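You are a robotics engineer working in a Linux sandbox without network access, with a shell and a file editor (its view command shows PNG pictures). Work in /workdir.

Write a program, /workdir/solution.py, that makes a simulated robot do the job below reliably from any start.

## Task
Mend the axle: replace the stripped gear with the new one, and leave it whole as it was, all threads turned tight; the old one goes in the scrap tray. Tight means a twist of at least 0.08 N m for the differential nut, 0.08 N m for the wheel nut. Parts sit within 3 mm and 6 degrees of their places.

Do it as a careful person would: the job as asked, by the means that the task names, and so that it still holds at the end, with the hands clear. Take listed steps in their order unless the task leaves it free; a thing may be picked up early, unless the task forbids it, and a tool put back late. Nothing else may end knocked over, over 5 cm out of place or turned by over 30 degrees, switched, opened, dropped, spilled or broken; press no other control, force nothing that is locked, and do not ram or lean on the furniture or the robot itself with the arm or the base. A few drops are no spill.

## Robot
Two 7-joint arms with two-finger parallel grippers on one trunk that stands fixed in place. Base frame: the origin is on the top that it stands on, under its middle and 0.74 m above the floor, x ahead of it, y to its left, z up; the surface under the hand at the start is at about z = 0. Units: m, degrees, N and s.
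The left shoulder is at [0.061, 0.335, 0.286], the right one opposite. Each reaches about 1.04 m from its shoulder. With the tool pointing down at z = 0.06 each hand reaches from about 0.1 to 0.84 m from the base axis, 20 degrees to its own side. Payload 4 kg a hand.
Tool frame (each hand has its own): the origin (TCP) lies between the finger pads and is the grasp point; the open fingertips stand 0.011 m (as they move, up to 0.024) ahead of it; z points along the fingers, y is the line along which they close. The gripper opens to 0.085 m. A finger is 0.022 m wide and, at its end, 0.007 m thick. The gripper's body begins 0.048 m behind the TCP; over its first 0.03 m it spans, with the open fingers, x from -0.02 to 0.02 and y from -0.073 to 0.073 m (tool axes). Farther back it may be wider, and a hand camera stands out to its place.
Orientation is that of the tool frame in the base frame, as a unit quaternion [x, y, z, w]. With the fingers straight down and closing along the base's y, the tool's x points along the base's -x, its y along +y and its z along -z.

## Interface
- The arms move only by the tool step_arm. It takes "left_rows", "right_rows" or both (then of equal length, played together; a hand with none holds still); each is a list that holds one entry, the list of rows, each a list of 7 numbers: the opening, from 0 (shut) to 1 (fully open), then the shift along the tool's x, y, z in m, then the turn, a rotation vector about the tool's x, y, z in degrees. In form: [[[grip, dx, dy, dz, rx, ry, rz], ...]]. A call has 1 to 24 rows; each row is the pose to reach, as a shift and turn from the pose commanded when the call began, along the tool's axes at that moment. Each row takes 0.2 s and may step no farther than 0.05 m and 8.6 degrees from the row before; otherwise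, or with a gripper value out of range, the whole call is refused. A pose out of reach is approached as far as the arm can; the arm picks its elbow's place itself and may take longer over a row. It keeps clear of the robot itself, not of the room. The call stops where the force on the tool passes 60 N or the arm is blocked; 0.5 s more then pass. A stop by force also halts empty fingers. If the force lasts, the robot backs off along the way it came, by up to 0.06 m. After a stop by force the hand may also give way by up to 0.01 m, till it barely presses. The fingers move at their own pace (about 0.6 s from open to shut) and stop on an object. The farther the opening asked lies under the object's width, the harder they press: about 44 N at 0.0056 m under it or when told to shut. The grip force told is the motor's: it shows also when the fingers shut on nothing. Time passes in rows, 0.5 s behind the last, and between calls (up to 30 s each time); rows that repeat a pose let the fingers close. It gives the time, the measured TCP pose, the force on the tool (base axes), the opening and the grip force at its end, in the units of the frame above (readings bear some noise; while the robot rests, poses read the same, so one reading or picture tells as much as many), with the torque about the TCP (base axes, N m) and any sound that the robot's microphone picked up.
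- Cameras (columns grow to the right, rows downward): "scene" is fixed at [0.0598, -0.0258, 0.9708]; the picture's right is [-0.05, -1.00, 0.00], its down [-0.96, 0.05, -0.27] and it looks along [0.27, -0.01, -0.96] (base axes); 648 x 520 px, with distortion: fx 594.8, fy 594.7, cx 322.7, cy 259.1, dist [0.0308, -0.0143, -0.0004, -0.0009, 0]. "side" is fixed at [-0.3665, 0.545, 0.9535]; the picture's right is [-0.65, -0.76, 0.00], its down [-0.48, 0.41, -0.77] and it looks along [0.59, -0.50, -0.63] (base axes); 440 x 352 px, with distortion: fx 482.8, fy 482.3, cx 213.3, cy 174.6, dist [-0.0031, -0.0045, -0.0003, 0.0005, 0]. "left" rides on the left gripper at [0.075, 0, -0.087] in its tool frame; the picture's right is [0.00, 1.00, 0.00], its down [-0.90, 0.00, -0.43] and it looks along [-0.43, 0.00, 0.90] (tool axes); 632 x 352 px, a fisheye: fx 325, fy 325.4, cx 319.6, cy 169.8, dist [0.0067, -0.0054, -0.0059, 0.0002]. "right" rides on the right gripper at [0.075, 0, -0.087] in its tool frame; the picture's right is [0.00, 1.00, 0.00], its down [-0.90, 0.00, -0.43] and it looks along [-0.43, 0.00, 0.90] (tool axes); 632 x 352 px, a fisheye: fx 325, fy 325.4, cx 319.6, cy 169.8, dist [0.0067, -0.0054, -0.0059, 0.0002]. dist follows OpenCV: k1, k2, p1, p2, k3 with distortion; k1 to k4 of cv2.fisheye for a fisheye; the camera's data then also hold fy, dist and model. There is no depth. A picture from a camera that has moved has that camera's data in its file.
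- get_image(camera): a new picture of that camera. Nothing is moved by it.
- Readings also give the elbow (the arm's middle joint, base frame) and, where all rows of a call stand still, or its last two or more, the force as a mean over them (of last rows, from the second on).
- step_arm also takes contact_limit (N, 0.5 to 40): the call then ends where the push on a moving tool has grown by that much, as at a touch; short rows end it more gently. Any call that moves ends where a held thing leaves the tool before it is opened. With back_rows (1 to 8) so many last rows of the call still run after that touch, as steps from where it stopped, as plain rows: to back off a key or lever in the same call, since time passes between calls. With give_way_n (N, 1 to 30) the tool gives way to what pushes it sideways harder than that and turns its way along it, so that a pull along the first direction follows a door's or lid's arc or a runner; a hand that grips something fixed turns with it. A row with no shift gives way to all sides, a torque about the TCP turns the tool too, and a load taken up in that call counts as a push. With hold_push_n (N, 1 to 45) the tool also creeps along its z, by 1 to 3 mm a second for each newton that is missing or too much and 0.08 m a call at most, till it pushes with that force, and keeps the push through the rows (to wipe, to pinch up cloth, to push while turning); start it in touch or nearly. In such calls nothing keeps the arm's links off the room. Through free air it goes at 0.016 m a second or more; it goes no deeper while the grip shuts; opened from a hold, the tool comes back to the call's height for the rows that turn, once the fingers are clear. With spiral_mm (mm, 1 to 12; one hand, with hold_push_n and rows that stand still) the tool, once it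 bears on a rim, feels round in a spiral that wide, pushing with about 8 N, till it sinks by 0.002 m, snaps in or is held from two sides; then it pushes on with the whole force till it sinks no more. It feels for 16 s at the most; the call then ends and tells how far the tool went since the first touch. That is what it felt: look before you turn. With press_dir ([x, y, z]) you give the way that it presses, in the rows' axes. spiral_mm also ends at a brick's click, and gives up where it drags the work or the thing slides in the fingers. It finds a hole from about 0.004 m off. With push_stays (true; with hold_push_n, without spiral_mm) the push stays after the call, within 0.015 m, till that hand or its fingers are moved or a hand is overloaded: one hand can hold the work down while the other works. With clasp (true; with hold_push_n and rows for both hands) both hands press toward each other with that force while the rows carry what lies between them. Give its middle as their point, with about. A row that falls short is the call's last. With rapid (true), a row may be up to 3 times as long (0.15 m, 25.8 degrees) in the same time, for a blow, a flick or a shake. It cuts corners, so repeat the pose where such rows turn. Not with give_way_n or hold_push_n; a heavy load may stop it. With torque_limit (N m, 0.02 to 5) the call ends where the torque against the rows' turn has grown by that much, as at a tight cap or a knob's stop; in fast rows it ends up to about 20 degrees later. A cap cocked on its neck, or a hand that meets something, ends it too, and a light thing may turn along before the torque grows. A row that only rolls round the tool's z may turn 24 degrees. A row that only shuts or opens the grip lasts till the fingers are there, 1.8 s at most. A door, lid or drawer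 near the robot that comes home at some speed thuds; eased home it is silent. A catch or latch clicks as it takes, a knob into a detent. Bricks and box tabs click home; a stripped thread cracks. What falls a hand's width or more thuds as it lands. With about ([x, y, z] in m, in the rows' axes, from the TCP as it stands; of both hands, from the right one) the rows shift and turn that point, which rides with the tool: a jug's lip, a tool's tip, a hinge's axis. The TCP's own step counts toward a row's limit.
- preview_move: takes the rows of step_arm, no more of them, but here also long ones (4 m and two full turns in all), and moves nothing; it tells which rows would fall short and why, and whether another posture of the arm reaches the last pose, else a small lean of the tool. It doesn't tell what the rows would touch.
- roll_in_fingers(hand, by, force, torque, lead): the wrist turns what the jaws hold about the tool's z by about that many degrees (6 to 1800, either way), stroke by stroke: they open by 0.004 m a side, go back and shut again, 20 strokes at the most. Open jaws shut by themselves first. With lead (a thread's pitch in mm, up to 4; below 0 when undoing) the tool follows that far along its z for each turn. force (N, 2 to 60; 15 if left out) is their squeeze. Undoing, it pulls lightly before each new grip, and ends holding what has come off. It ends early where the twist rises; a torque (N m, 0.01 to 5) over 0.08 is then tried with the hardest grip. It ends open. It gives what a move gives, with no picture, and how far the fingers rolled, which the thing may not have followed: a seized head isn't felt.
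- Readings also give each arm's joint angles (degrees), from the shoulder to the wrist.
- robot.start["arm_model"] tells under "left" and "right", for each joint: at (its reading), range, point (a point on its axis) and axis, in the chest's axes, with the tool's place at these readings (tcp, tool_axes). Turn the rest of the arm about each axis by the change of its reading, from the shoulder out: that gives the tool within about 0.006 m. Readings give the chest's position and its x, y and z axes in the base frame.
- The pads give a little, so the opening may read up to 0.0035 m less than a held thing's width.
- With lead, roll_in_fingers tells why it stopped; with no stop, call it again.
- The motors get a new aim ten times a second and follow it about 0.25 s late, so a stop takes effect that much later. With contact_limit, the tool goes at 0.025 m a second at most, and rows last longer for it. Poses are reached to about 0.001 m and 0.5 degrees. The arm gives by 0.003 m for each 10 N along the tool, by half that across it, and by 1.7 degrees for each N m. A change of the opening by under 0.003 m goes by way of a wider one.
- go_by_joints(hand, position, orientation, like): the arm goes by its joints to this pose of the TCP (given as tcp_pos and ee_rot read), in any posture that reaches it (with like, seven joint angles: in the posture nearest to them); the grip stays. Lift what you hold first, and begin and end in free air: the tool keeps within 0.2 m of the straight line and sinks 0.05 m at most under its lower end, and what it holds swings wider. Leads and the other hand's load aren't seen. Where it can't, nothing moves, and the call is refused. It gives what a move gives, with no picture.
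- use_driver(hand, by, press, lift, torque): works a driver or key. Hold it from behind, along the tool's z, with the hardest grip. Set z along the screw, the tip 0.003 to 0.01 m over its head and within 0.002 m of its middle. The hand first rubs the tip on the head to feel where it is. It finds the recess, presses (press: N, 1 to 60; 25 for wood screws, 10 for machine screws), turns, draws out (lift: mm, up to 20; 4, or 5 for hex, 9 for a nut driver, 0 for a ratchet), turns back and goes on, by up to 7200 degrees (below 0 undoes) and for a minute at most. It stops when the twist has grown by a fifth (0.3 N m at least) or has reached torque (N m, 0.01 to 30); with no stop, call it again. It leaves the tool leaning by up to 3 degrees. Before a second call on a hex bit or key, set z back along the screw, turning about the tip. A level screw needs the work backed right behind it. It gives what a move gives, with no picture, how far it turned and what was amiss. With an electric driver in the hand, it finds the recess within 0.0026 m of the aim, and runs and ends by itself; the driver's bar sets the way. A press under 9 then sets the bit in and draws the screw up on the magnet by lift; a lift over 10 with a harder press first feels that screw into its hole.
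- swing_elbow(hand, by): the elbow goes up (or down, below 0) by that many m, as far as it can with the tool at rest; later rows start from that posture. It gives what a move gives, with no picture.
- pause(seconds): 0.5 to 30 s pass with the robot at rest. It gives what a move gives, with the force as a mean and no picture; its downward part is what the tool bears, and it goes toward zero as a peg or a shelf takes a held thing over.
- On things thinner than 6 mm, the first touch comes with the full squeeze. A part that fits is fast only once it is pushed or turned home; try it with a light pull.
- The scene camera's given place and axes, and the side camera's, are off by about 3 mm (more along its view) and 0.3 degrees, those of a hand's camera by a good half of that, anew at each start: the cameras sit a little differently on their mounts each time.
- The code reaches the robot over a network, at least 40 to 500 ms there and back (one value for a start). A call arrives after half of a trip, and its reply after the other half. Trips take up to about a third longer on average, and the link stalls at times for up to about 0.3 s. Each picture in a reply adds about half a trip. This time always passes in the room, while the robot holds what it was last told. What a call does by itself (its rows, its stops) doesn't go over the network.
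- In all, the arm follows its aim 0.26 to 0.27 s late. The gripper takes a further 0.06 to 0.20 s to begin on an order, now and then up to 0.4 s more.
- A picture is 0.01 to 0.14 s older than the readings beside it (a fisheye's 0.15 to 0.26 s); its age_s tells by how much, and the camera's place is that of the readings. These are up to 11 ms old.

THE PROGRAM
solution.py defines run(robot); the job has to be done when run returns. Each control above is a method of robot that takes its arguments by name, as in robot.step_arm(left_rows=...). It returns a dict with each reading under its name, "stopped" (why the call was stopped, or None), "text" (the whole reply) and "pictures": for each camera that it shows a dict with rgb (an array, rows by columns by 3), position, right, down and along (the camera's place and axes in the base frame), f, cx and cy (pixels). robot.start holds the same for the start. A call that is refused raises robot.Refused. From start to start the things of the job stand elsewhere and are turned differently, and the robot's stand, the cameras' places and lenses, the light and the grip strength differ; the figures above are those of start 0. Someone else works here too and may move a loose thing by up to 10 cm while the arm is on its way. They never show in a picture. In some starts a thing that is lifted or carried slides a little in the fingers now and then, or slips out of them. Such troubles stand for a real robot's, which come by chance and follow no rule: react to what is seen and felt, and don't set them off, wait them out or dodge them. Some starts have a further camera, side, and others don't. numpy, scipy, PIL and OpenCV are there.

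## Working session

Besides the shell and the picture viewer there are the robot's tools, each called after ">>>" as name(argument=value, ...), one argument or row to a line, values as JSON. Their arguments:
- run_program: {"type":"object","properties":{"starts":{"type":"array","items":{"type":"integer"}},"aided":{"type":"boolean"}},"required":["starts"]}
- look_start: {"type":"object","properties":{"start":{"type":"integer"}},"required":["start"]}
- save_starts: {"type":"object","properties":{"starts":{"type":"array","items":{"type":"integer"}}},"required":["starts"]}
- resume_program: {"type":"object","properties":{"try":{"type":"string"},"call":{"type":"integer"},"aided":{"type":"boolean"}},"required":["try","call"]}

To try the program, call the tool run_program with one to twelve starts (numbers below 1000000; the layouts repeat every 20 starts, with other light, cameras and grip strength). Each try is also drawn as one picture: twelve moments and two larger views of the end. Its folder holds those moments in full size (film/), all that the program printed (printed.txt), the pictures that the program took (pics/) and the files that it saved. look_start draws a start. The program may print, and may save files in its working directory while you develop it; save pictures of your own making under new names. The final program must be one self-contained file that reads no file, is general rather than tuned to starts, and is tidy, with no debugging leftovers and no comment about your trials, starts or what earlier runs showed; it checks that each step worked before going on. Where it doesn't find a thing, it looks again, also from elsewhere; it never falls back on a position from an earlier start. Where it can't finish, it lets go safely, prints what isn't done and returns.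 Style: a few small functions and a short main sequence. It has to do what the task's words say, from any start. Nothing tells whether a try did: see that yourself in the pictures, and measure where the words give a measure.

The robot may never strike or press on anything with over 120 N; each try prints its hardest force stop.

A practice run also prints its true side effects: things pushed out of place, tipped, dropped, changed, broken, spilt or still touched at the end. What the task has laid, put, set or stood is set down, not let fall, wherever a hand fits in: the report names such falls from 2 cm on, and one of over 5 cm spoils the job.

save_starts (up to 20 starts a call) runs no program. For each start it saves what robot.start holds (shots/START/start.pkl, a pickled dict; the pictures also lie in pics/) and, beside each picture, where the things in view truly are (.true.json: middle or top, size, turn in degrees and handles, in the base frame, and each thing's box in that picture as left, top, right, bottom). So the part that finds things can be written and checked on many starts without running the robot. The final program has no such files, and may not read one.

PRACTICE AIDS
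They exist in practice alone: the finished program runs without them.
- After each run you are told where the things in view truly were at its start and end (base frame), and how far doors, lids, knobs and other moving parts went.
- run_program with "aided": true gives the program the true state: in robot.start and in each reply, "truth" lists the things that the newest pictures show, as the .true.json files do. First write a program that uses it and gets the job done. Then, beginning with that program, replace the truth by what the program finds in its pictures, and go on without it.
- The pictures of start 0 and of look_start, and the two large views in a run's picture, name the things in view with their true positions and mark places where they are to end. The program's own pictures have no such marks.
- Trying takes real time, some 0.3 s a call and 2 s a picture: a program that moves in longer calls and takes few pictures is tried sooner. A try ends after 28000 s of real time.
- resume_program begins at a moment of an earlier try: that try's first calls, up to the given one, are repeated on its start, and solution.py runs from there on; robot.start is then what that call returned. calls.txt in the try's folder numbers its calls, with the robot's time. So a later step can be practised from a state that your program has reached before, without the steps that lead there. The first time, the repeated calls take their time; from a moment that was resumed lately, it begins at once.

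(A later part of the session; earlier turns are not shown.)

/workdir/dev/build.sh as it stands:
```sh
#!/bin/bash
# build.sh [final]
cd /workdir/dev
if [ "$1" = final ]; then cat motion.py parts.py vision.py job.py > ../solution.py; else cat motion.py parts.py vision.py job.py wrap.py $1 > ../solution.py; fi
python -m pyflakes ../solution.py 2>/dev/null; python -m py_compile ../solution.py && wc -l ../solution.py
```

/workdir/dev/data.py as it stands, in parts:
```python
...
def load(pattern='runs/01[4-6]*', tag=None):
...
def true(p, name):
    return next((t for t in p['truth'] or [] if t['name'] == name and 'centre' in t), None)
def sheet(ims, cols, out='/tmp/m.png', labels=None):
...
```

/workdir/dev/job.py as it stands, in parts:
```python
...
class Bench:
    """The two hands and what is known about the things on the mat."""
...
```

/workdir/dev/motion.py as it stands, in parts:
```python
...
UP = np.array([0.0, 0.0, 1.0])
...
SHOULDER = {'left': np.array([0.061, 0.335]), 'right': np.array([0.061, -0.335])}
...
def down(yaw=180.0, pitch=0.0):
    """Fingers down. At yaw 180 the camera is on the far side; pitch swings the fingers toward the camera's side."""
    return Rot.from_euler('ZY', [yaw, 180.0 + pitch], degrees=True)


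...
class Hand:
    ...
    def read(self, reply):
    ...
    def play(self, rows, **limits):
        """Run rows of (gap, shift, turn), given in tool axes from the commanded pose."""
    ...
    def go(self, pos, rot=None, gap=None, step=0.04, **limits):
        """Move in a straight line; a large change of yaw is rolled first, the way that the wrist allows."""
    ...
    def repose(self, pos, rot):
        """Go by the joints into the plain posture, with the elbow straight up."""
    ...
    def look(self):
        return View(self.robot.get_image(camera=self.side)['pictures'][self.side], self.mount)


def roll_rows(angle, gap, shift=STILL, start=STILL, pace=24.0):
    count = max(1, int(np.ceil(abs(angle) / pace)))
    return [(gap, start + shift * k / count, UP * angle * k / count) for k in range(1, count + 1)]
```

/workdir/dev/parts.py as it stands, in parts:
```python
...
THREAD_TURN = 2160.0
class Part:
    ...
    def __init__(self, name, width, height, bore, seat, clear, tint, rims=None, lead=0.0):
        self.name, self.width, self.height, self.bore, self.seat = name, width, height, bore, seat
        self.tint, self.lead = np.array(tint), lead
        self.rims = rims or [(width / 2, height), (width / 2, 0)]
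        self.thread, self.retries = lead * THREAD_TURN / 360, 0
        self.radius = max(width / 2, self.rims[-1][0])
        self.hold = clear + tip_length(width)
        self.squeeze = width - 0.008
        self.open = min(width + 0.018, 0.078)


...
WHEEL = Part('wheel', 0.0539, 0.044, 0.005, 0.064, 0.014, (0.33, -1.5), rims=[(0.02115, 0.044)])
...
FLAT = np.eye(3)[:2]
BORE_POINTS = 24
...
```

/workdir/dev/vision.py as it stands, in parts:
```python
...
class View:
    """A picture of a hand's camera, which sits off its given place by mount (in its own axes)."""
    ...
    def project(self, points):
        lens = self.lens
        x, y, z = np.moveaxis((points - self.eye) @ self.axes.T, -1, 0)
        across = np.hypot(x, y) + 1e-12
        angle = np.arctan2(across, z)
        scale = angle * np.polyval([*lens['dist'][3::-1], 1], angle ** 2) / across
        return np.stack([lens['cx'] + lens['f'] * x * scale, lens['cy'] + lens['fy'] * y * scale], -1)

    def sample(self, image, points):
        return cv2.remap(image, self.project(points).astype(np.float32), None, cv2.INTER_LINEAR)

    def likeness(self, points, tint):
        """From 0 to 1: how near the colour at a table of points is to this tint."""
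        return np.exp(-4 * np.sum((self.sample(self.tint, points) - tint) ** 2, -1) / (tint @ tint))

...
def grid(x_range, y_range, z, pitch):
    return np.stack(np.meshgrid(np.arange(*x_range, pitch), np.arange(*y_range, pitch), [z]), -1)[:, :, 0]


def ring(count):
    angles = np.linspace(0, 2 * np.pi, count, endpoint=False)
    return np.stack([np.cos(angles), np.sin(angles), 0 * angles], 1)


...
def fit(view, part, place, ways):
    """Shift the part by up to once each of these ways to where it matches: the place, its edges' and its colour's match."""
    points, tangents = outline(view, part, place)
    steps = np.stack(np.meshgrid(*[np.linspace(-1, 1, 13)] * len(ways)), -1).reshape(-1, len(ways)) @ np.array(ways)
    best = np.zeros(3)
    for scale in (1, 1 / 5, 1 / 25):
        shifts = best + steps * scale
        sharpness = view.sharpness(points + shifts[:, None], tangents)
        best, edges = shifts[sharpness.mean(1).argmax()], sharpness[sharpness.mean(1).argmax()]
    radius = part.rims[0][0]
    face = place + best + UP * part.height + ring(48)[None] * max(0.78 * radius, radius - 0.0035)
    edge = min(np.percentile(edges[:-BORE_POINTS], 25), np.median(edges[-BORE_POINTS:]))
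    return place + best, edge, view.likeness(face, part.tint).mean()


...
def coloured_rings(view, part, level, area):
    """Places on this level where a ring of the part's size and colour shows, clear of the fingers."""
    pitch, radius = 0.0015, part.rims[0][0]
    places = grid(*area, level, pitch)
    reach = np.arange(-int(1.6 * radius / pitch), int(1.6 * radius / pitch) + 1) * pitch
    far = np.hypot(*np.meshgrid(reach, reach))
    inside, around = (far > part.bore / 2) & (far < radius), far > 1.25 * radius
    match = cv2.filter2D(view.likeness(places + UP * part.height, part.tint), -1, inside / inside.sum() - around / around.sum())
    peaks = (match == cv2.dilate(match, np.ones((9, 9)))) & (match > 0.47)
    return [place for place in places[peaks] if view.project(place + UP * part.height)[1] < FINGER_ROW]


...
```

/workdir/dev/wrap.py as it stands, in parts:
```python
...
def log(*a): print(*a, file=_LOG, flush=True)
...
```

```bash
cd /workdir; ls runs | tail -30; ls shots | head -30; ls shots/3 shots/3/pics; for d in runs/018_*; do echo $d; head -c 2500 $d/log.txt; done
```

```text
011_start3
011_start5
011_start6
012_start3
013_start3
014_start3
015_start1
015_start2
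015_start4
015_start9
016_start10
016_start11
016_start12
016_start13
016_start14
016_start15
016_start16
016_start17
016_start5
016_start6
016_start7
016_start8
017_start17
017_start7
018_start11
018_start14
018_start3
018_start5
019_start3
019_start9
0
1
10
11
12
13
14
15
16
17
18
19
2
3
4
5
6
7
8
9
shots/3:
pics
start.pkl

shots/3/pics:
000_left.json
000_left.png
000_left.true.json
000_right.json
000_right.png
000_right.true.json
000_scene.json
000_scene.png
000_scene.true.json
000_side.json
000_side.png
000_side.true.json
runs/018_start11
  1 t8 survey/repose L [420.2 359.7 599.3] yaw180 tl[28.5  0.1] F[0.3, -0.2, 0.4] Mz0.01 g84.9/0 J[14, -9, 16, 66, 1, 92, 2] ey0.35  
  2 t19 survey/repose R [290.3  -0.4 329.8] yaw-180 tl[0.2 0.1] F[-0.2, 0.0, 0.2] Mz-0.02 g85.4/0 J[54, 12, 0, 87, 0, 79, -54] ey-0.26  
  3 t20 survey/search/travel/go R [289.6  -0.1 329.9] yaw-180 tl[-0.3  0.1] F[-0.5, 0.3, 0.6] Mz0.0 g85.4/0 J[54, 12, 0, 87, 0, 79, -54] ey-0.26  
  4 t20 survey/search/look PIC right 
        T new gear [0.298, 0.155, 0.019] yaw -90.0 tilt 0 [0.015, 0.023]
        T foam wheel [0.283, -0.01, 0.086] yaw -90.0 tilt 0 [0.064, 0.108]
        T wheel nut [0.283, -0.01, 0.115] yaw -90.0 tilt 0 [0.109, 0.121]
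        T stripped gear [0.283, -0.01, 0.056] yaw -90.0 tilt 0 [0.052, 0.06]
        T scrap tray [0.293, -0.194, 0.013] yaw -115.0 tilt 0 [0.002, 0.024]
        fit wheel [283.9 -10.2  64. ] by [-0.1  0.3  0. ] edge 0.47 colour 0.93
  5 t23 survey/calibrate/reach/go R [290.    0.4 330.4] yaw-34 tl[-0.2  0.2] F[0.6, 0.1, 0.0] Mz0.01 g85.4/0 J[7, 31, -79, 86, 30, 87, 59] ey-0.32  
  6 t25 survey/calibrate/reach/go R [282.2 -11.  162.7] yaw-35 tl[-0.3 -0.3] F[0.4, 0.1, -0.2] Mz-0.01 g71.9/0 J[10, 40, -69, 108, 42, 63, 47] ey-0.29  
  7 t25 survey/calibrate/look PIC right 
        fit wheel [283.6  -9.4  64. ] by [-0.3  0.8  0. ] edge 0.16 colour 0.75
   !! confirm missed 
  8 t27 withdraw/set_gap R [282.3 -11.  162.7] yaw-34 tl[-0.3 -0.3] F[-0.2, -0.4, -0.2] Mz0.04 g84.9/0 J[10, 40, -69, 108, 42, 63, 47] ey-0.29  
  9 t28 withdraw/rise/go R [284.4 -12.  259.6] yaw-35 tl[-0.3 -0.2] F[0.2, 0.3, 0.5] Mz0.03 g84.9/0 J[5, 34, -77, 97, 34, 77, 55] ey-0.32  
wall 34
runs/018_start14
  1 t8 survey/repose L [419.9 359.7 600.5] yaw180 tl[28.8  0.1] F[0.7, -0.4, 0.0] Mz0.01 g85.0/0 J[18, -9, 18, 67, 2, 91, 1] ey0.36  
  2 t19 survey/repose R [290.5  -0.3 330.3] yaw-180 tl[0.1 0.2] F[-0.6, 0.5, 1.3] Mz0.0 g85.4/0 J[54, 12, 0, 87, 0, 79, -54] ey-0.26  
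  3 t20 survey/search/travel/go R [289.4   0.9 330.3] yaw180 tl[ 0.1 -0.3] F[-0.3, -0.5, 0.1] Mz0.01 g85.4/0 J[54, 13, 0, 87, 0, 80, -55] ey-0.25  
  4 t20 survey/search/look PIC right 
        T new gear [0.248, 0.155, 0.019] yaw -90.0 tilt 0 [0.015, 0.023]
        T foam wheel [0.233, -0.01, 0.086] yaw -90.0 tilt 0 [0.064, 0.108]
        T wheel nut [0.233, -0.01, 0.115] yaw -90.0 tilt 0 [0.109, 0.121]
        T stripped gear [0.233, -0.01, 0.056] yaw -90.0 tilt 0 [0.052, 0.06]
        T scrap tray [0.264, -0.157, 0.013] yaw -128.0 tilt 0 [0.002, 0.024]
        fit wheel [233.1  -7.9  64. ] by [0.1 1.1 0. ] edge 0.26 colour 0.86
  5 t23 survey/calibrate/reach/go R [289.3   0.1 329.9] yaw-28 tl[-0.1 -0.3] F[0.7, 0.2, -0.5] Mz-0.02 g85.4/0 J[7, 32, -81, 85, 32, 89, 64] ey-0.31  
  6 t25 survey/calibrate/reach/go R [233.3 -10.6 163.9] yaw-28 tl[-0.1 -0.2] F[-0.6, -0.8, 0.5] Mz-0.02 g72.4/0 J[14, 38, -72, 112, 42, 61, 47] ey-0.28  
  7 t25 survey/calibrate/look PIC right 
        fit wheel [231.6 -10.8  64. ] by [-1.5 -2.9  0. ] edge 0.19 colour 0.82
        fit wheel [232.6 -11.4  61.7] by [ 1.  -0.6 -2.3] edge 0.18 colour 0.83
  8 t28 survey/calibrate/reach/go R [232.6  -7.2 164.1] yaw152 tl[-0.2  0.1] F[-0.4, -0.3, -0.1] Mz0.02 g72.4/0 J[107, 28, 65, 115, -32, 56, -54] ey-0.13  
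  9 t29 survey/calibrate/reach/go R [233.2  -7.9 163.8] yaw152 tl[-0.3  0.2] F[-0.5, 0.3, -0.1] Mz0.01 g72.0/0 J[107, 28, 65, 115, -32, 56, -54] ey-0.13  
 10 t29 survey/calibrate/look PIC right 
        fit wheel [233.4  -8.5  64. ] by [ 0.3 -0.6  0. ] edge 0.15 colour 0.89
   !! confirm missed 
 11 t30 withdraw/set_gap R [233.2  -7.9 163.7] yaw152 tl[-0.2  0.2] F[0.7, 0.7, 0.1] Mz-0.02 g85.2/0 J[107, 28, 65, 115, -32, 56, -54] ey-0.13  
 12 t32 withdraw/rise/go R [233.6  -8.8 259.7] yaw152 tl[-0.2  0.3] F[-0.5, 0.1, 0.6] Mz-0.02 g85.2/0 J[116, 20, 74, 105, -21, 70, -64] ey-0.19  
wall 41
runs/018_start3
  1 t4 survey/repose L [437.9 395.2 398.7] yaw-49 tl[ 4.7 -0.2] F[0.0, 0.4, 0.8] Mz-0.03 g85.1/0 J[29, 6, 46, 84, -6, 86, -114] ey0.31 stopped (left hand): the arm was blocked (forearm on something outside) ['the left forearm leant on something, up to 66 N', 'hardest press of base, trunk or arm so far: 64 N', 'stops so far: 1', 'stopped (left hand): the arm was blocked (forearm on something outside); the commanded pose is now the measured one']
  2 t5 withdraw/set_gap R [453.9 -72.5 368.7] yaw0 tl[0. 0.] F[0.3, 1.0, -0.1] Mz-0.02 g85.1/0 J[24, 22, -14, 67, 5, 90, 142] ey-0.27  ['the left forearm leant on something, up to 8 N', 'hardest press of base, trunk or arm so far: 64 N', 'stops so far: 1']
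  3 t6 withdraw/rise/go R [453.9 -72.5 368.7] yaw0 tl[0. 0.] F[0.5, 0.4, 0.1] Mz0.02 g85.1/0 J[24, 22, -14, 67, 5, 90, 142] ey-0.27  ['the left forearm leant on something, up to 7 N', 'hardest press of base, trunk or arm so far: 64 N', 'stops so far: 1']
wall 6
runs/018_start5
  1 t8 survey/repose L [419.7 359.7 600.2] yaw-180 tl[28.8 -0.1] F[0.7, 0.5, -0.7] Mz0.0 g85.1/0 J[17, -9, 18, 67, 2, 91, 2] ey0.35  
  2 t18 survey/repose R [289.9  -0.1 330.4] yaw-180 tl[-0.2 -0.1] F[0.5, -0.9, 0.1] Mz-0.03 g85.4/0 J[55, 12, 0, 87, 0, 79, -54] ey-0.26  
  3 t19 survey/search/travel/go R [289.8   0.  329.4] yaw180 tl[0.5 0.2] F[-0.1, -0.3, -0.1] Mz0.02 g85.4/0 J[55, 12, 0, 88, 0, 79, -55] ey-0.26  
  4 t19 survey/search/look PIC right 
        T new gear [0.298, 0.205, 0.019] yaw -90.0 tilt 0 [0.015, 0.023]
        T foam wheel [0.283, 0.04, 0.086] yaw -90.0 tilt 0 [0.064, 0.108]
        T wheel nut [0.283, 0.04, 0.115] yaw -90.0 tilt 0 [0.109, 0.121]
        T stripped gear [0.283, 0.04, 0.056] yaw -90.0 tilt 0 [0.052, 0.06]
        T scrap tray [0.262, -0.096, 0.013] yaw -100.0 tilt 0 [0.002, 0.024]
  5 t20 survey/search/travel/go R [199.9  -0.1 329.6] yaw180 tl[ 0.1 -0.1] F[0.6, 0.1, -0.2] Mz0.01 g85.4/0 J[63, 7, -4, 94, 0, 78, -67] ey-0.28  
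  6 t20 survey/search/look PIC right 
  7 t22 survey/search/travel/go R [ 299.8 -161.3  329. ] yaw-180 tl[0.2 0.2] F[-0.1, -0.6, 0.4] Mz0.02 g85.4/0 J[44, -2, 9, 104, 0, 77, -35] ey-0.35  
  8 t22 survey/search/look PIC right 
  9 t25 survey/search/travel/go R [301.4 161.1 330.5] yaw180 tl[0.1 0.1] F[-0.3, -0.5, 0.1] Mz0.03 g85.4/0 J[64, 33, 1, 56, 0, 90, -63] ey-0.12  
 10 t25 survey/search/look PIC right 
        fit wheel [284.4  42.1  64. ] by [0.4 0.1 0. ] edge 0.35 colour 0.83
 11 t28 survey/calibrate/reach/go R [301.  160.7 330. ] yaw-31 tl[0.1 0.1] F[0.0, 0.6, -0.4] Mz0.01 g85.4/0 J[42, 41, -52, 54, 31, 95, 66] ey-0.15  
 12 t30 survey/calibrate/reach/go R [284.3  42.  164.3] yaw-31 tl[ 0.2 -0.1] F[0.1, 0.9, 0.2] Mz-0.01 g71.9/0 J[24, 37, -53, 100, 34, 60, 58] ey-0.23  
 13 t30 survey/calibrate/look PIC right 
        fit wheel [283.7  40.4  64. ] by [-0.6 -1.7  0. ] edge 0.13 colour 0.88
   !! confirm missed 
 14 t32 withdraw/set_gap R [284.2  42.2 164.4] yaw-31 tl[0.1 0.1] F[-0.1, 0.0, 0.3] Mz0.0 g85.2/0 J[24, 37, -53, 100, 34, 60, 58] ey-0.23  
 15 t33 withdraw/rise/go R [284.4  43.  260.6] yaw-31 tl[-0.2  0.1] F[0.4, -0.2, 0.4] Mz-0.02 g85.2/0 J[21, 30, -58, 89, 26, 74, 65] ey-0.26  
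wall 48
```

```bash
cd /workdir/dev; cat lib.py data.py; python - <<'E'
import pickle, numpy as np
from PIL import Image
ims=[pickle.load(open(f'/workdir/runs/018_start5/p{n:03d}.pkl','rb'))['pic']['rgb'] for n in (4,6,8,10)]
Image.fromarray(np.vstack([np.hstack(ims[:2]),np.hstack(ims[2:])])).save('/tmp/a.png')
a=Image.open('/workdir/shots/3/pics/000_side.png').resize((880,704)); b=Image.open('/workdir/shots/3/pics/000_scene.png')
c=Image.new('RGB',(880+648,704)); c.paste(a,(0,0)); c.paste(b,(880,0)); c.save('/tmp/b.png')
E
```

```text
from data import *
exec(open('/workdir/dev/motion.py').read() + open('/workdir/dev/parts.py').read() + open('/workdir/dev/vision.py').read())
np.set_printoptions(suppress=True, precision=2, linewidth=200)
TRUE = {HUB: 'differential hub', SPRING: 'differential spring', WHEEL: 'foam wheel'}
ALL = [OLD_GEAR, NEW_GEAR] + STACK
NAME = {p: TRUE.get(p, p.name) for p in ALL}
BY = {v: k for k, v in NAME.items()}; BY.update({p.name: p for p in ALL})
def foot(t): return np.array([*t['centre'][:2], t['foot_top_z'][0]])
import glob, pickle, numpy as np, cv2, os
def load(pattern='runs/01[4-6]*', tag=None):
    for d in sorted(glob.glob('/workdir/' + pattern)):
        idx = d + '/index.pkl'
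        if not os.path.exists(idx):
            pickle.dump([(f, pickle.load(open(f, 'rb'))['tag']) for f in sorted(glob.glob(d + '/p[0-9]*.pkl'))], open(idx, 'wb'))
        for f, t in pickle.load(open(idx, 'rb')):
            if tag is None or (tag(t) if callable(tag) else t.startswith(tag)):
                p = pickle.load(open(f, 'rb')); p['file'] = f; p['run'] = os.path.basename(d); p['id'] = p['run'].split('start')[1] + ':' + os.path.basename(f)[1:-4]
                yield p
def true(p, name):
    return next((t for t in p['truth'] or [] if t['name'] == name and 'centre' in t), None)
def sheet(ims, cols, out='/tmp/m.png', labels=None):
    ims = [np.ascontiguousarray(i) for i in ims]
    if labels:
        for i, l in zip(ims, labels): cv2.putText(i, str(l), (2, 11), 0, 0.4, (255, 255, 0), 1)
    h = max(i.shape[0] for i in ims); w = max(i.shape[1] for i in ims)
    ims = [cv2.copyMakeBorder(i, 0, h - i.shape[0], 0, w - i.shape[1], 0) for i in ims]
    while len(ims) % cols: ims.append(np.zeros_like(ims[0]))
    cv2.imwrite(out, np.vstack([np.hstack(ims[i:i + cols]) for i in range(0, len(ims), cols)])[:, :, ::-1])
```

View /tmp/a.png

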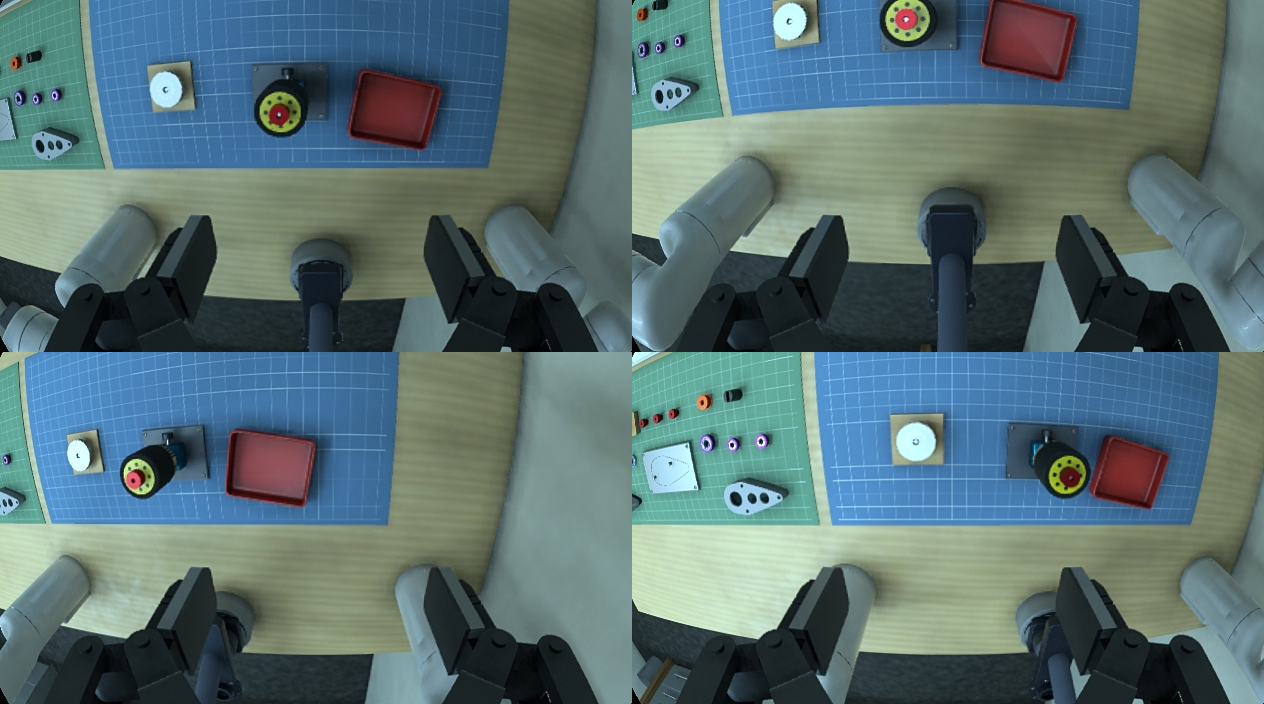

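View /tmp/b.png

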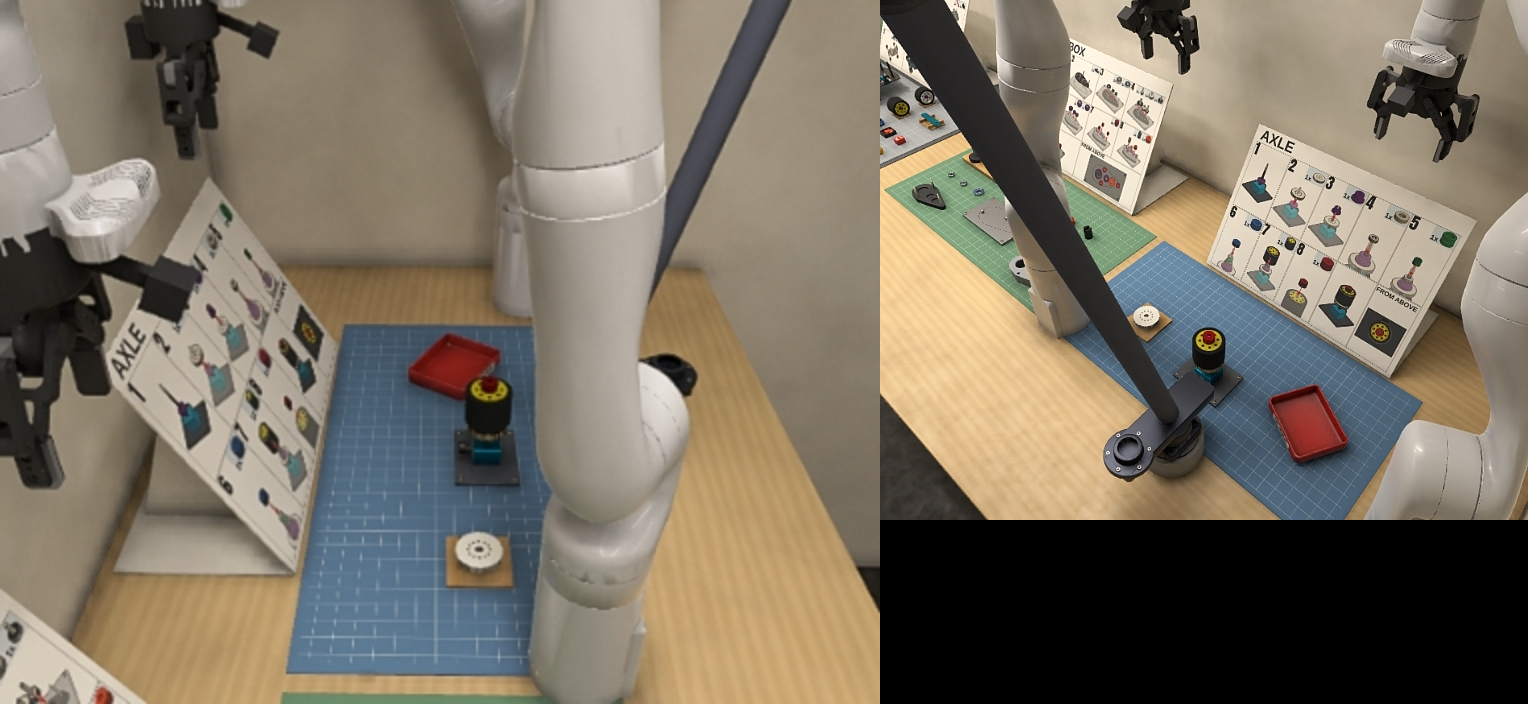

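```bash
cd /workdir/dev; python - <<'E'
import re
s=open('vision.py').read()
s=s.replace("edge = min(np.percentile(edges[:-BORE_POINTS], 25), np.median(edges[-BORE_POINTS:]))\n    return place + best, edge, view.likeness(face, part.tint).mean()",
"return place + best, np.percentile(edges[:-BORE_POINTS], 25), view.likeness(face, part.tint).mean()")
s=s.replace("inside, around = (far > part.bore / 2) & (far < radius), far > 1.25 * radius","inside, around = (far > max(part.bore / 2, radius - 0.007)) & (far < radius), far > 1.25 * radius")
open('vision.py','w').write(s)
s=open('parts.py').read()
s=s.replace("self.thread, self.retries = lead * THREAD_TURN / 360, 0","self.thread = lead * THREAD_TURN / 360")
open('parts.py','w').write(s)
E
cat > t14.py <<'E'
from lib import *
for p in load('runs/018*'):
    v=View(p['pic'],np.zeros(3)); t=true(p,'foam wheel')
    part=WHEEL; pitch=0.0015; radius=part.rims[0][0]
    c=coloured_rings(v,WHEEL,WHEEL.seat,((0.05,0.42),(-0.3,0.3)))
    places=grid((0.05,0.42),(-0.3,0.3),WHEEL.seat,pitch)
    reach = np.arange(-int(1.6 * radius / pitch), int(1.6 * radius / pitch) + 1) * pitch
    far = np.hypot(*np.meshgrid(reach, reach))
    out=[]
    for r0 in (part.bore/2, radius/2, radius-0.007, radius-0.005):
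        inside, around = (far > r0) & (far < radius), far > 1.25 * radius
        out.append(cv2.filter2D(v.likeness(places + UP * part.height, part.tint), -1, inside / inside.sum() - around / around.sum()).max())
    print(p['id'], np.round(out,2), [(np.round(r[0]*1e3,1), round(r[1],2), round(r[2],2)) for r in [fit(v,WHEEL,x,FLAT*0.004) for x in c]], t and t['centre'])
E
python t14.py; head -30 t5.py t6.py t7.py t8.py t9.py | head -150
```

```text
11:004 [0.64 0.81 0.84 0.83] [(array([283.9, -10.2,  64. ]), np.float64(0.85), np.float64(0.93))] [0.283, -0.01, 0.086]
11:007 [0.55 0.68 0.73 0.79] [(array([283.6,  -9.4,  64. ]), np.float64(0.85), np.float64(0.75))] [0.283, -0.01, 0.086]
14:004 [0.57 0.72 0.77 0.77] [(array([233.1,  -7.9,  64. ]), np.float64(0.88), np.float64(0.86))] [0.233, -0.01, 0.086]
14:007 [0.59 0.71 0.77 0.82] [(array([231.6, -10.8,  64. ]), np.float64(0.79), np.float64(0.82))] [0.233, -0.01, 0.086]
14:010 [0.54 0.66 0.73 0.79] [(array([233.4,  -8.6,  64. ]), np.float64(0.8), np.float64(0.89))] [0.233, -0.01, 0.086]
5:004 [0.29 0.34 0.36 0.36] [] [0.283, 0.04, 0.086]
5:006 [0.12 0.15 0.17 0.17] [] [0.283, 0.04, 0.086]
5:008 [0.12 0.13 0.12 0.13] [] [0.283, 0.04, 0.086]
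5:010 [0.61 0.7  0.74 0.72] [(array([284.4,  42.1,  64. ]), np.float64(0.87), np.float64(0.83))] [0.283, 0.04, 0.086]
5:013 [0.58 0.67 0.72 0.77] [(array([283.8,  40.4,  64. ]), np.float64(0.72), np.float64(0.88))] [0.283, 0.04, 0.086]
==> t5.py <==
from lib import *
import time, sys
cal = pickle.load(open('/tmp/cal.pkl', 'rb'))
rows = []; t0 = time.time(); n = 0
for p in load(tag=lambda t: t.split()[0] in ('survey', 'far', 'near', 'set', 'tray', 'end', 'on', 'failed')):
    if p['cam'] != 'left': continue
    m, ax = cal[p['run']]; v = View(p['pic'], m)
    if p['tag'] == 'survey': ax0 = foot(true(p, 'foam wheel'))
    area = ((ax[0] - 0.16, ax[0] + 0.23), (ax[1] - 0.38, ax[1] + 0.32))
    kind = p['tag'].split()[0]; n += 1
    for part in ALL:
        t = true(p, NAME[part])
        own = p['tag'].endswith(NAME[part])
        if not own and n % 2 and kind not in ('survey', 'failed'): continue
        level = foot(t)[2] if t and foot(t)[2] < 0.02 else MAT_Z
        for c, match in candidates(v, part, level, area):
            px = v.project(c + UP * part.height)
            ray = v.eye - c; ray = c + ray / ray[2] * np.linspace(0.01, 0.12, 12)[:, None]
            if px[1] > 200 or px[1] < 12 or px[0] < 12 or px[0] > 620 or np.linalg.norm(ray[:, :2] - ax[:2], axis=1).min() < 0.032: continue
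            place, edge, like = fit(v, part, c, FLAT * 0.004)
            err = place - foot(t) - (ax - ax0) if t else np.ones(3)
            rows.append((part.name, kind, own, p['id'], place - ax, err, edge, like, px, match))
print(time.time() - t0, n)
pickle.dump(rows, open('/tmp/rows.pkl', 'wb'))

==> t6.py <==
from lib import *
rows = pickle.load(open('/tmp/rows.pkl', 'rb'))
for part in ALL:
    rs = [r for r in rows if r[0] == part.name]
    good = [r for r in rs if np.linalg.norm(r[5]) < 0.004]; bad = [r for r in rs if np.linalg.norm(r[5]) >= 0.006]
    print('==', part.name)
    for label, g in (('own', [r for r in good if r[2]]), ('other', [r for r in good if not r[2]])):
        if g: print('  ', label, len(g), *[x for k, i in (('edge', 6), ('like', 7), ('match', 9)) for x in (k, np.percentile([r[i] for r in g], [0, 5, 50]))])
    bad.sort(key=lambda r: -r[6] * r[9] ** 0.5)
    for r in bad[:4]: print('     bad', r[1], r[3], (r[4] * 1e3).round(), round(r[6], 2), round(r[7], 2), round(r[9], 2), r[8].round())

==> t7.py <==
from lib import *
import copy
cal = pickle.load(open('/tmp/cal.pkl', 'rb'))
res = {}
for p in load(tag=lambda t: t.split()[0] in ('axle', 'on')):
    if p['cam'] != 'left': continue
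    m, ax = cal[p['run']]; v = View(p['pic'], m)
    kind, n = p['tag'].split(' ', 1); part = BY[n]
    seat = np.array([*ax[:2], part.seat])
    P, T = outline(v, part, seat)
    zs = np.arange(-0.008, 0.008, 0.0002)
    s = v.sharpness(P + zs[:, None, None] * UP, T)
    res.setdefault(part.name, []).append([zs[s[:, sl].mean(1).argmax()] * 1e3 for sl in (slice(0, None), slice(0, -24), slice(0, 48))])
for k in sorted(res):
    a = np.array(res[k]); print(k, len(a), a.mean(0), a.std(0), a.min(0), a.max(0))

==> t8.py <==
from lib import *
cal = pickle.load(open('/tmp/cal.pkl', 'rb'))
res = {}; ims = []; lab = []
for p in load(tag=lambda t: t.split()[0] in ('held', 'tray')):
    if p['cam'] != 'left': continue
    m, ax = cal[p['run']]; v = View(p['pic'], m)
    part = OLD_GEAR if p['tag'] == 'tray' else BY[p['tag'].split(' ', 1)[1]]
    pos = np.array(p['r']['left_tcp_pos']); rot = Rot.from_quat(p['r']['left_ee_rot'])
    nominal = pos + rot.apply([0, 0, part.hold - part.height / 2]) - UP * part.height / 2
    x = rot.apply([1, 0, 0])
    place, edge, like = fit(v, part, nominal, np.array([x * 0.008]))
    t = true(p, NAME[part])
    ax0 = np.round(ax, 3)
    if t is None: print('none', p['id']); continue
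    off = np.array(t['centre']) - UP * part.height / 2 - nominal
    d = (place - nominal) @ x
    ray = nominal + UP * part.height - v.eye
    eq = off @ x - off[2] * (ray @ x) / ray[2]
    res.setdefault(part.name, []).append((d * 1e3, (d - eq) * 1e3, edge, like, off[2] * 1e3))
    if abs(d) > 0.002 or abs(eq) > 0.002 or t['tilt'] > 2: print(p['id'], p['who'][:12], part.name, 'seen', round(d * 1e3, 1), 'true x', round(off @ x * 1e3, 1), 'z', round(off[2] * 1e3, 1), 'eq', round(eq * 1e3, 1), 'tilt', t['tilt'], round(edge, 2), round(like, 2))
for k in sorted(res):
    a = np.array(res[k]); print(k, len(a), 'd', a[:, 0].mean().round(2), a[:, 0].std().round(2), 'err', a[:, 1].mean().round(2), a[:, 1].std().round(2), 'edge', np.percentile(a[:, 2], [0, 50, 100]), 'like', np.percentile(a[:, 3], [0, 50, 100]), 'z', a[:, 4].mean().round(2), a[:, 4].std().round(2))

==> t9.py <==
from lib import *
cal = pickle.load(open('/tmp/cal.pkl', 'rb'))
res = {}; tints = []
for p in load(tag=lambda t: t.split()[0] in ('survey', 'tray', 'calib', 'end') or t == 'set stripped gear' or t.startswith('axle') or t.startswith('held')):
    if p['cam'] != 'left': continue
    m, ax = cal[p['run']]; v = View(p['pic'], m)
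    t = true(p, 'scrap tray'); kind = p['tag'].split()[0]
    area = ((ax[0] - 0.16, ax[0] + 0.23), (ax[1] - 0.38, ax[1] + 0.32))
    f = find_tray(v, area)
    if f is None: res.setdefault(kind, []).append(None); 
    if f is None and kind in ('survey', 'tray', 'set'): print('miss', p['id'], p['tag'])
    if f is None: continue
    if t is None: print('no truth', p['id']); continue
    res.setdefault(kind, []).append([*(f[0] - t['centre'][:2]) * 1e3, (f[1] - t['yaw'] + 90) % 180 - 90, *f[2] * 1e3])
    if kind == 'tray':
        g = grid((-0.052, 0.052), (-0.042, 0.042), 0, 0.004); g = Rot.from_euler('z', t['yaw'], degrees=True).apply(g.reshape(-1, 3))[None] + t['centre']
        tints.append(np.percentile(v.sample(v.tint, g)[0], [10, 50, 90], axis=0).T.ravel())
for k, a in res.items():
    n = len(a); a = np.array([x for x in a if x]); print(k, len(a), n, 'mean', a.mean(0), 'min', a.min(0), 'max', a.max(0))
print(np.array(tints).mean(0), np.array(tints).min(0), np.array(tints).max(0))
```

```bash
cd /workdir/dev; cat > x_up.py <<'E'

def _run(robot):
    bench = Bench(robot); _B[0] = bench
    for side, h in bench.hands.items():
        h.go([min(h.pos[0], 0.33), *h.pos[1:]])
    for side, h in bench.hands.items():
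        try:
            h.repose([0.30, SHOULDER[side][1], 0.62], down(180, 40))
        except Exception as e:
            log('fail', repr(e))
    robot.get_image(camera='scene')
    h = bench.hands['left']
    try:
        h.play(roll_rows(150, h.aim_gap))
        h.look()
        for k in range(3):
            r = Rot.from_euler('y', -20, degrees=True)
            h.go(h.aim_pos + [-0.0, 0, 0.05], r * h.aim_rot)
            h.look()
    except Exception as e:
        log('fail', repr(e))
E
./build.sh x_up.py
```

```text
858 ../solution.py
```

>>> run_program(
  starts=[3,9],
  aided=true,
)

```text
start 3: the program ran to its end; ended at 37 s after 14 calls; force stops 0; side effects: none; picture: runs/020_start3/film.png
truly, at the start (base frame, m): new gear middle [0.148, 0.205, 0.019], turned -90.0 degrees; foam wheel middle [0.133, 0.04, 0.086], turned -90.0 degrees; wheel nut middle [0.133, 0.04, 0.115], turned -90.0 degrees; stripped gear middle [0.133, 0.04, 0.056], turned -90.0 degrees; scrap tray top [0.167, -0.138, 0.006], turned 59.0 degrees; leaflet middle [0.433, 0.013, 0.133], turned -91.0 degrees; leaflet middle [0.439, 0.66, 0.133], turned -90.0 degrees; drive cup middle [0.233, 0.47, 0.015], turned -90.0 degrees; belt pulley middle [0.233, 0.535, 0.009], turned -90.0 degrees; small bearing carrier middle [0.16, 0.43, 0.008], turned -90.0 degrees; small bearing carrier middle [0.16, 0.485, 0.008], turned -90.0 degrees
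truly, at the end (base frame, m): new gear middle [0.148, 0.205, 0.019], turned -90.0 degrees; foam wheel middle [0.133, 0.04, 0.086], turned -90.0 degrees; wheel nut middle [0.133, 0.04, 0.115], turned -90.0 degrees; stripped gear middle [0.133, 0.04, 0.056], turned -90.0 degrees; scrap tray top [0.167, -0.138, 0.006], turned 59.0 degrees

start 9: the program ran to its end; ended at 33 s after 14 calls; force stops 0; side effects: none; picture: runs/020_start9/film.png
truly, at the start (base frame, m): new gear middle [0.348, 0.205, 0.019], turned -90.0 degrees; foam wheel middle [0.333, 0.04, 0.086], turned -90.0 degrees; wheel nut middle [0.333, 0.04, 0.115], turned -90.0 degrees; stripped gear middle [0.333, 0.04, 0.056], turned -90.0 degrees; scrap tray top [0.419, -0.063, 0.006], turned 73.0 degrees; scrap tray middle [0.419, -0.063, 0.013], turned -107.0 degrees; leaflet middle [0.639, 0.068, 0.133], turned -93.0 degrees; small bearing carrier middle [0.36, 0.43, 0.008], turned -90.0 degrees
truly, at the end (base frame, m): new gear middle [0.348, 0.205, 0.019], turned -90.0 degrees; foam wheel middle [0.333, 0.04, 0.086], turned -90.0 degrees; wheel nut middle [0.333, 0.04, 0.115], turned -90.0 degrees; stripped gear middle [0.333, 0.04, 0.056], turned -90.0 degrees; scrap tray top [0.419, -0.063, 0.006], turned 73.0 degrees
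```

```bash
cd /workdir/dev; cut -c1-220 ../runs/020_start3/log.txt | grep -v '   T '; python - <<'E'
from lib import *
ps=list(load('runs/020*'))
sheet([p['pic']['rgb'] for p in ps if p['cam']=='left'],2,labels=[p['id'] for p in ps if p['cam']=='left'])
for p in load('runs/018_start5'):
    v=View(p['pic'],np.zeros(3)); t=true(p,'foam wheel')
    c=np.array([0.283,0.04,0.108])
    pts=c+ring(48)[None]*0.019
    rgb=cv2.remap(p['pic']['rgb'], v.project(pts).astype(np.float32),None,cv2.INTER_LINEAR)[0]
    print(p['id'], np.median(v.sample(v.tint,pts)[0],0), np.median(rgb,0), v.project(c))
E
```

```text
  1 t2 go L [331.2 405.  354.5] yaw0 tl[0.2 0. ] F[-0.5, -0.4, 0.5] Mz0.03 g85.1/0 J[40, -8, 48, 103, 6, 82, -173] ey0.37  
  2 t3 go R [330.3 -72.5 367.9] yaw0 tl[0.1 0. ] F[-0.1, 0.2, -0.7] Mz-0.01 g85.1/0 J[27, 9, -19, 85, 3, 85, 133] ey-0.31  
  3 t14 repose L [300.3 335.1 619.9] yaw-180 tl[36.9 -0.2] F[0.6, 0.2, -0.7] Mz-0.01 g85.1/0 J[-5, -28, 0, 78, -3, 89, 4] ey0.32  
  4 t21 repose R [ 300.1 -334.3  619.7] yaw-180 tl[36.8  0.1] F[0.3, 0.2, -0.5] Mz0.01 g85.1/0 J[-6, -28, 0, 78, -4, 89, 5] ey-0.31  
  5 t21  PIC scene 
  6 t24  L [300.2 334.7 620.4] yaw37 tl[36.7 -0.1] F[0.1, -1.2, 0.3] Mz0.02 g85.1/0 J[46, -30, 6, 78, 27, 97, 121] ey0.49  
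  7 t24 look PIC left 
  8 t26 go L [299.2 335.4 669.5] yaw49 tl[49.7  0.2] F[-0.5, -0.6, -0.4] Mz-0.02 g85.1/0 J[42, -38, -2, 86, 37, 83, 116] ey0.51  
  9 t26 look PIC left 
 10 t29 go L [300.3 335.7 719.8] yaw73 tl[56.4 -0.1] F[-0.1, -0.5, -0.3] Mz0.0 g85.1/0 J[39, -45, -6, 97, 47, 65, 109] ey0.52  
 11 t29 look PIC left 
 12 t34 go L [299.8 334.6 720.8] yaw63 tl[56.4  0.2] F[-0.5, -0.5, 0.1] Mz-0.02 g85.1/0 J[-74, -40, 11, 97, -71, 94, -140] ey0.07  
 13 t36 go L [299.9 334.8 770. ] yaw106 tl[56.5 -0.3] F[-0.3, 0.9, 0.3] Mz-0.01 g85.1/0 J[-75, -43, 12, 109, -88, 85, -143] ey0.05  
 14 t36 look PIC left 
wall 46
5:004 [ 0.08 -0.77] [138.5 163.   75. ] [280.13 112.63]
5:006 [ 0.08 -0.56] [175.  207.5 119.5] [275.03  18.92]
5:008 [ 0.05 -0.45] [196.5 217.5 141. ] [138.1  124.83]
5:010 [ 0.08 -1.16] [132.  154.   43.5] [436.87 123.99]
5:013 [ 0.09 -1.43] [135.5 159.   32.5] [313.44 180.34]
```

View /tmp/m.png

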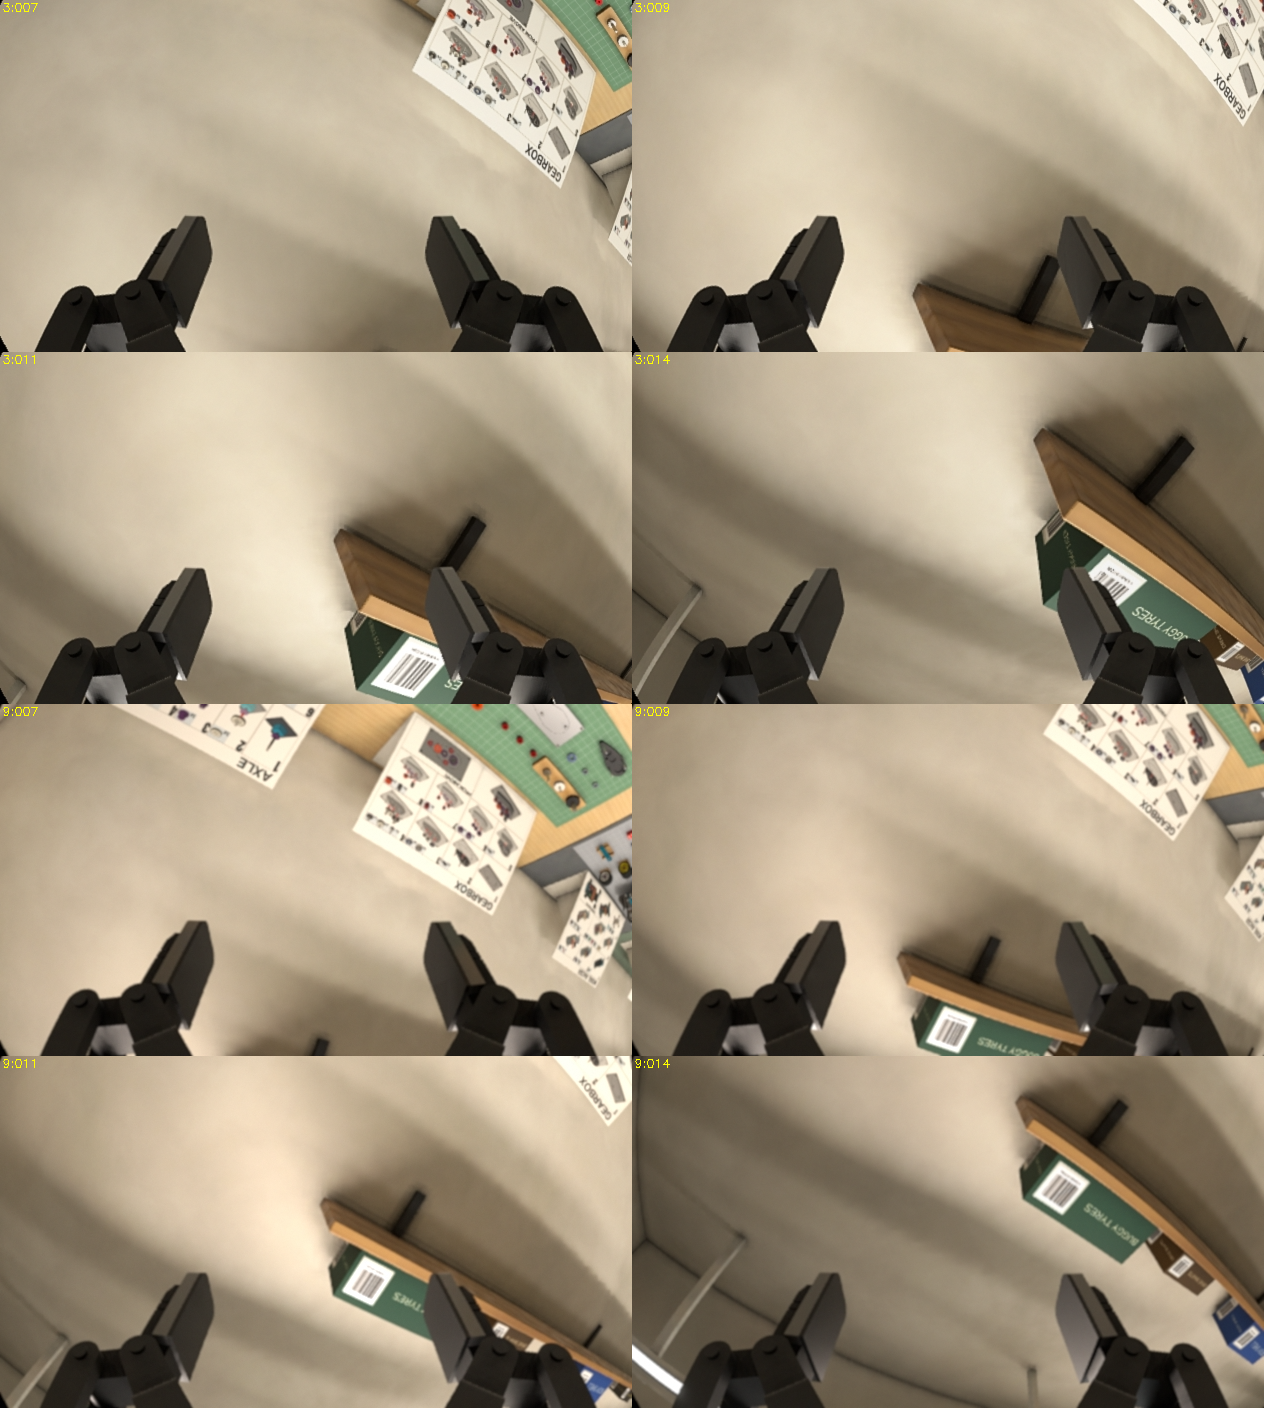

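```bash
cd /workdir/dev; python - <<'E'
from lib import *
def raw(pic, pts):
    v=View(pic,np.zeros(3)); px=v.project(pts.reshape(1,-1,3))[0]
    ok=(px[:,0]>5)&(px[:,0]<625)&(px[:,1]>3)&(px[:,1]<200)
    if ok.sum()<20: return None
    rgb=cv2.remap(pic['rgb'],px[ok][None].astype(np.float32),None,cv2.INTER_LINEAR)[0].astype(float)
    return np.median(rgb,0), np.median(np.log((rgb[:,::2]+6)/(rgb[:,1:2]+6)),0)
for pat in ('runs/018*','runs/01[4-6]*'):
  last=None
  for p in load(pat, tag=lambda t: t in ('','survey','calib')):
    t=true(p,'foam wheel')
    if not t: continue
    c=np.array(t['centre']); 
    m=raw(p['pic'], grid((c[0]-0.09,c[0]+0.19),(c[1]-0.28,c[1]+0.28),0.002,0.005))
    w=raw(p['pic'], np.array([*c[:2],0.108])+ring(48)*0.0185)
    if p['run']!=last or pat=='runs/018*': print(p['id'],p['cam'],p['tag'],'mat',*m,'wheel',*(w or ()))
    last=p['run']
E
```

```text
11:004 right  mat [ 82.  98. 112.] [-0.23  0.14] wheel [169.  153.5  50.5] [ 0.1  -1.05]
11:007 right  mat [ 90. 117. 136.] [-0.24  0.14] wheel [182.  162.5  22. ] [ 0.11 -1.79]
14:004 right  mat [104. 126. 142.] [-0.25  0.13] wheel [221.  206.5  69. ] [ 0.06 -1.  ]
14:007 right  mat [110. 143. 158.] [-0.25  0.13] wheel [208. 190.  38.] [ 0.09 -1.54]
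14:010 right  mat [111. 137. 148.] [-0.24  0.12] wheel [174. 158.  49.] [ 0.09 -1.12]
5:004 right  mat [ 61. 102. 139.] [-0.53  0.32] wheel [142.5 168.5  74. ] [-0.16 -0.76]
5:006 right  mat [ 72. 115. 150.] [-0.5   0.31] wheel [176. 208. 118.] [-0.17 -0.55]
5:008 right  mat [ 77. 130. 179.] [-0.52  0.32] wheel [197.  222.5 137.5] [-0.16 -0.46]
5:010 right  mat [ 68. 113. 154.] [-0.53  0.31] wheel [134.5 155.5  41.5] [-0.16 -1.13]
5:013 right  mat [ 71. 121. 169.] [-0.51  0.31] wheel [148.  173.5  33.5] [-0.16 -1.49]
3:003 left survey mat [ 85. 110. 131.] [-0.25  0.16] wheel
1:003 left survey mat [ 69.  87. 102.] [-0.26  0.18] wheel
2:003 left survey mat [ 96. 119. 138.] [-0.23  0.15] wheel [180.5 162.   47.5] [ 0.1  -1.16]
4:003 left survey mat [116. 140. 157.] [-0.22  0.12] wheel [203.  180.5  54. ] [ 0.12 -1.12]
9:003 left survey mat [ 99. 113. 129.] [-0.21  0.14] wheel [214.5 190.5  74. ] [ 0.12 -0.86]
10:003 left survey mat [110. 143. 167.] [-0.28  0.16] wheel [217.5 204.   61.5] [ 0.06 -1.08]
11:003 left survey mat [ 91. 115. 136.] [-0.24  0.16] wheel [167.5 152.   45. ] [ 0.1  -1.15]
12:003 left survey mat [ 80. 103. 128.] [-0.27  0.21] wheel
13:003 left survey mat [ 80.  102.  117.5] [-0.25  0.14] wheel [160.  144.5  39. ] [ 0.1 -1.2]
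14:003 left survey mat [112. 140. 159.] [-0.24  0.13] wheel
15:003 left survey mat [ 72.  92. 113.] [-0.24  0.2 ] wheel
16:003 left survey mat [ 70.  92. 119.] [-0.3   0.24] wheel
17:003 left survey mat [105. 124. 139.] [-0.21  0.13] wheel [170. 151.  40.] [ 0.12 -1.13]
5:003 left survey mat [ 81. 113. 143.] [-0.35  0.23] wheel [145.5 144.   47.5] [ 0.01 -1.02]
6:003 left survey mat [ 96. 118. 134.] [-0.21  0.13] wheel
7:003 left survey mat [ 87. 104. 115.] [-0.18  0.1 ] wheel
8:003 left survey mat [114. 138. 152.] [-0.21  0.1 ] wheel [189. 167.  45.] [ 0.13 -1.2 ]
```

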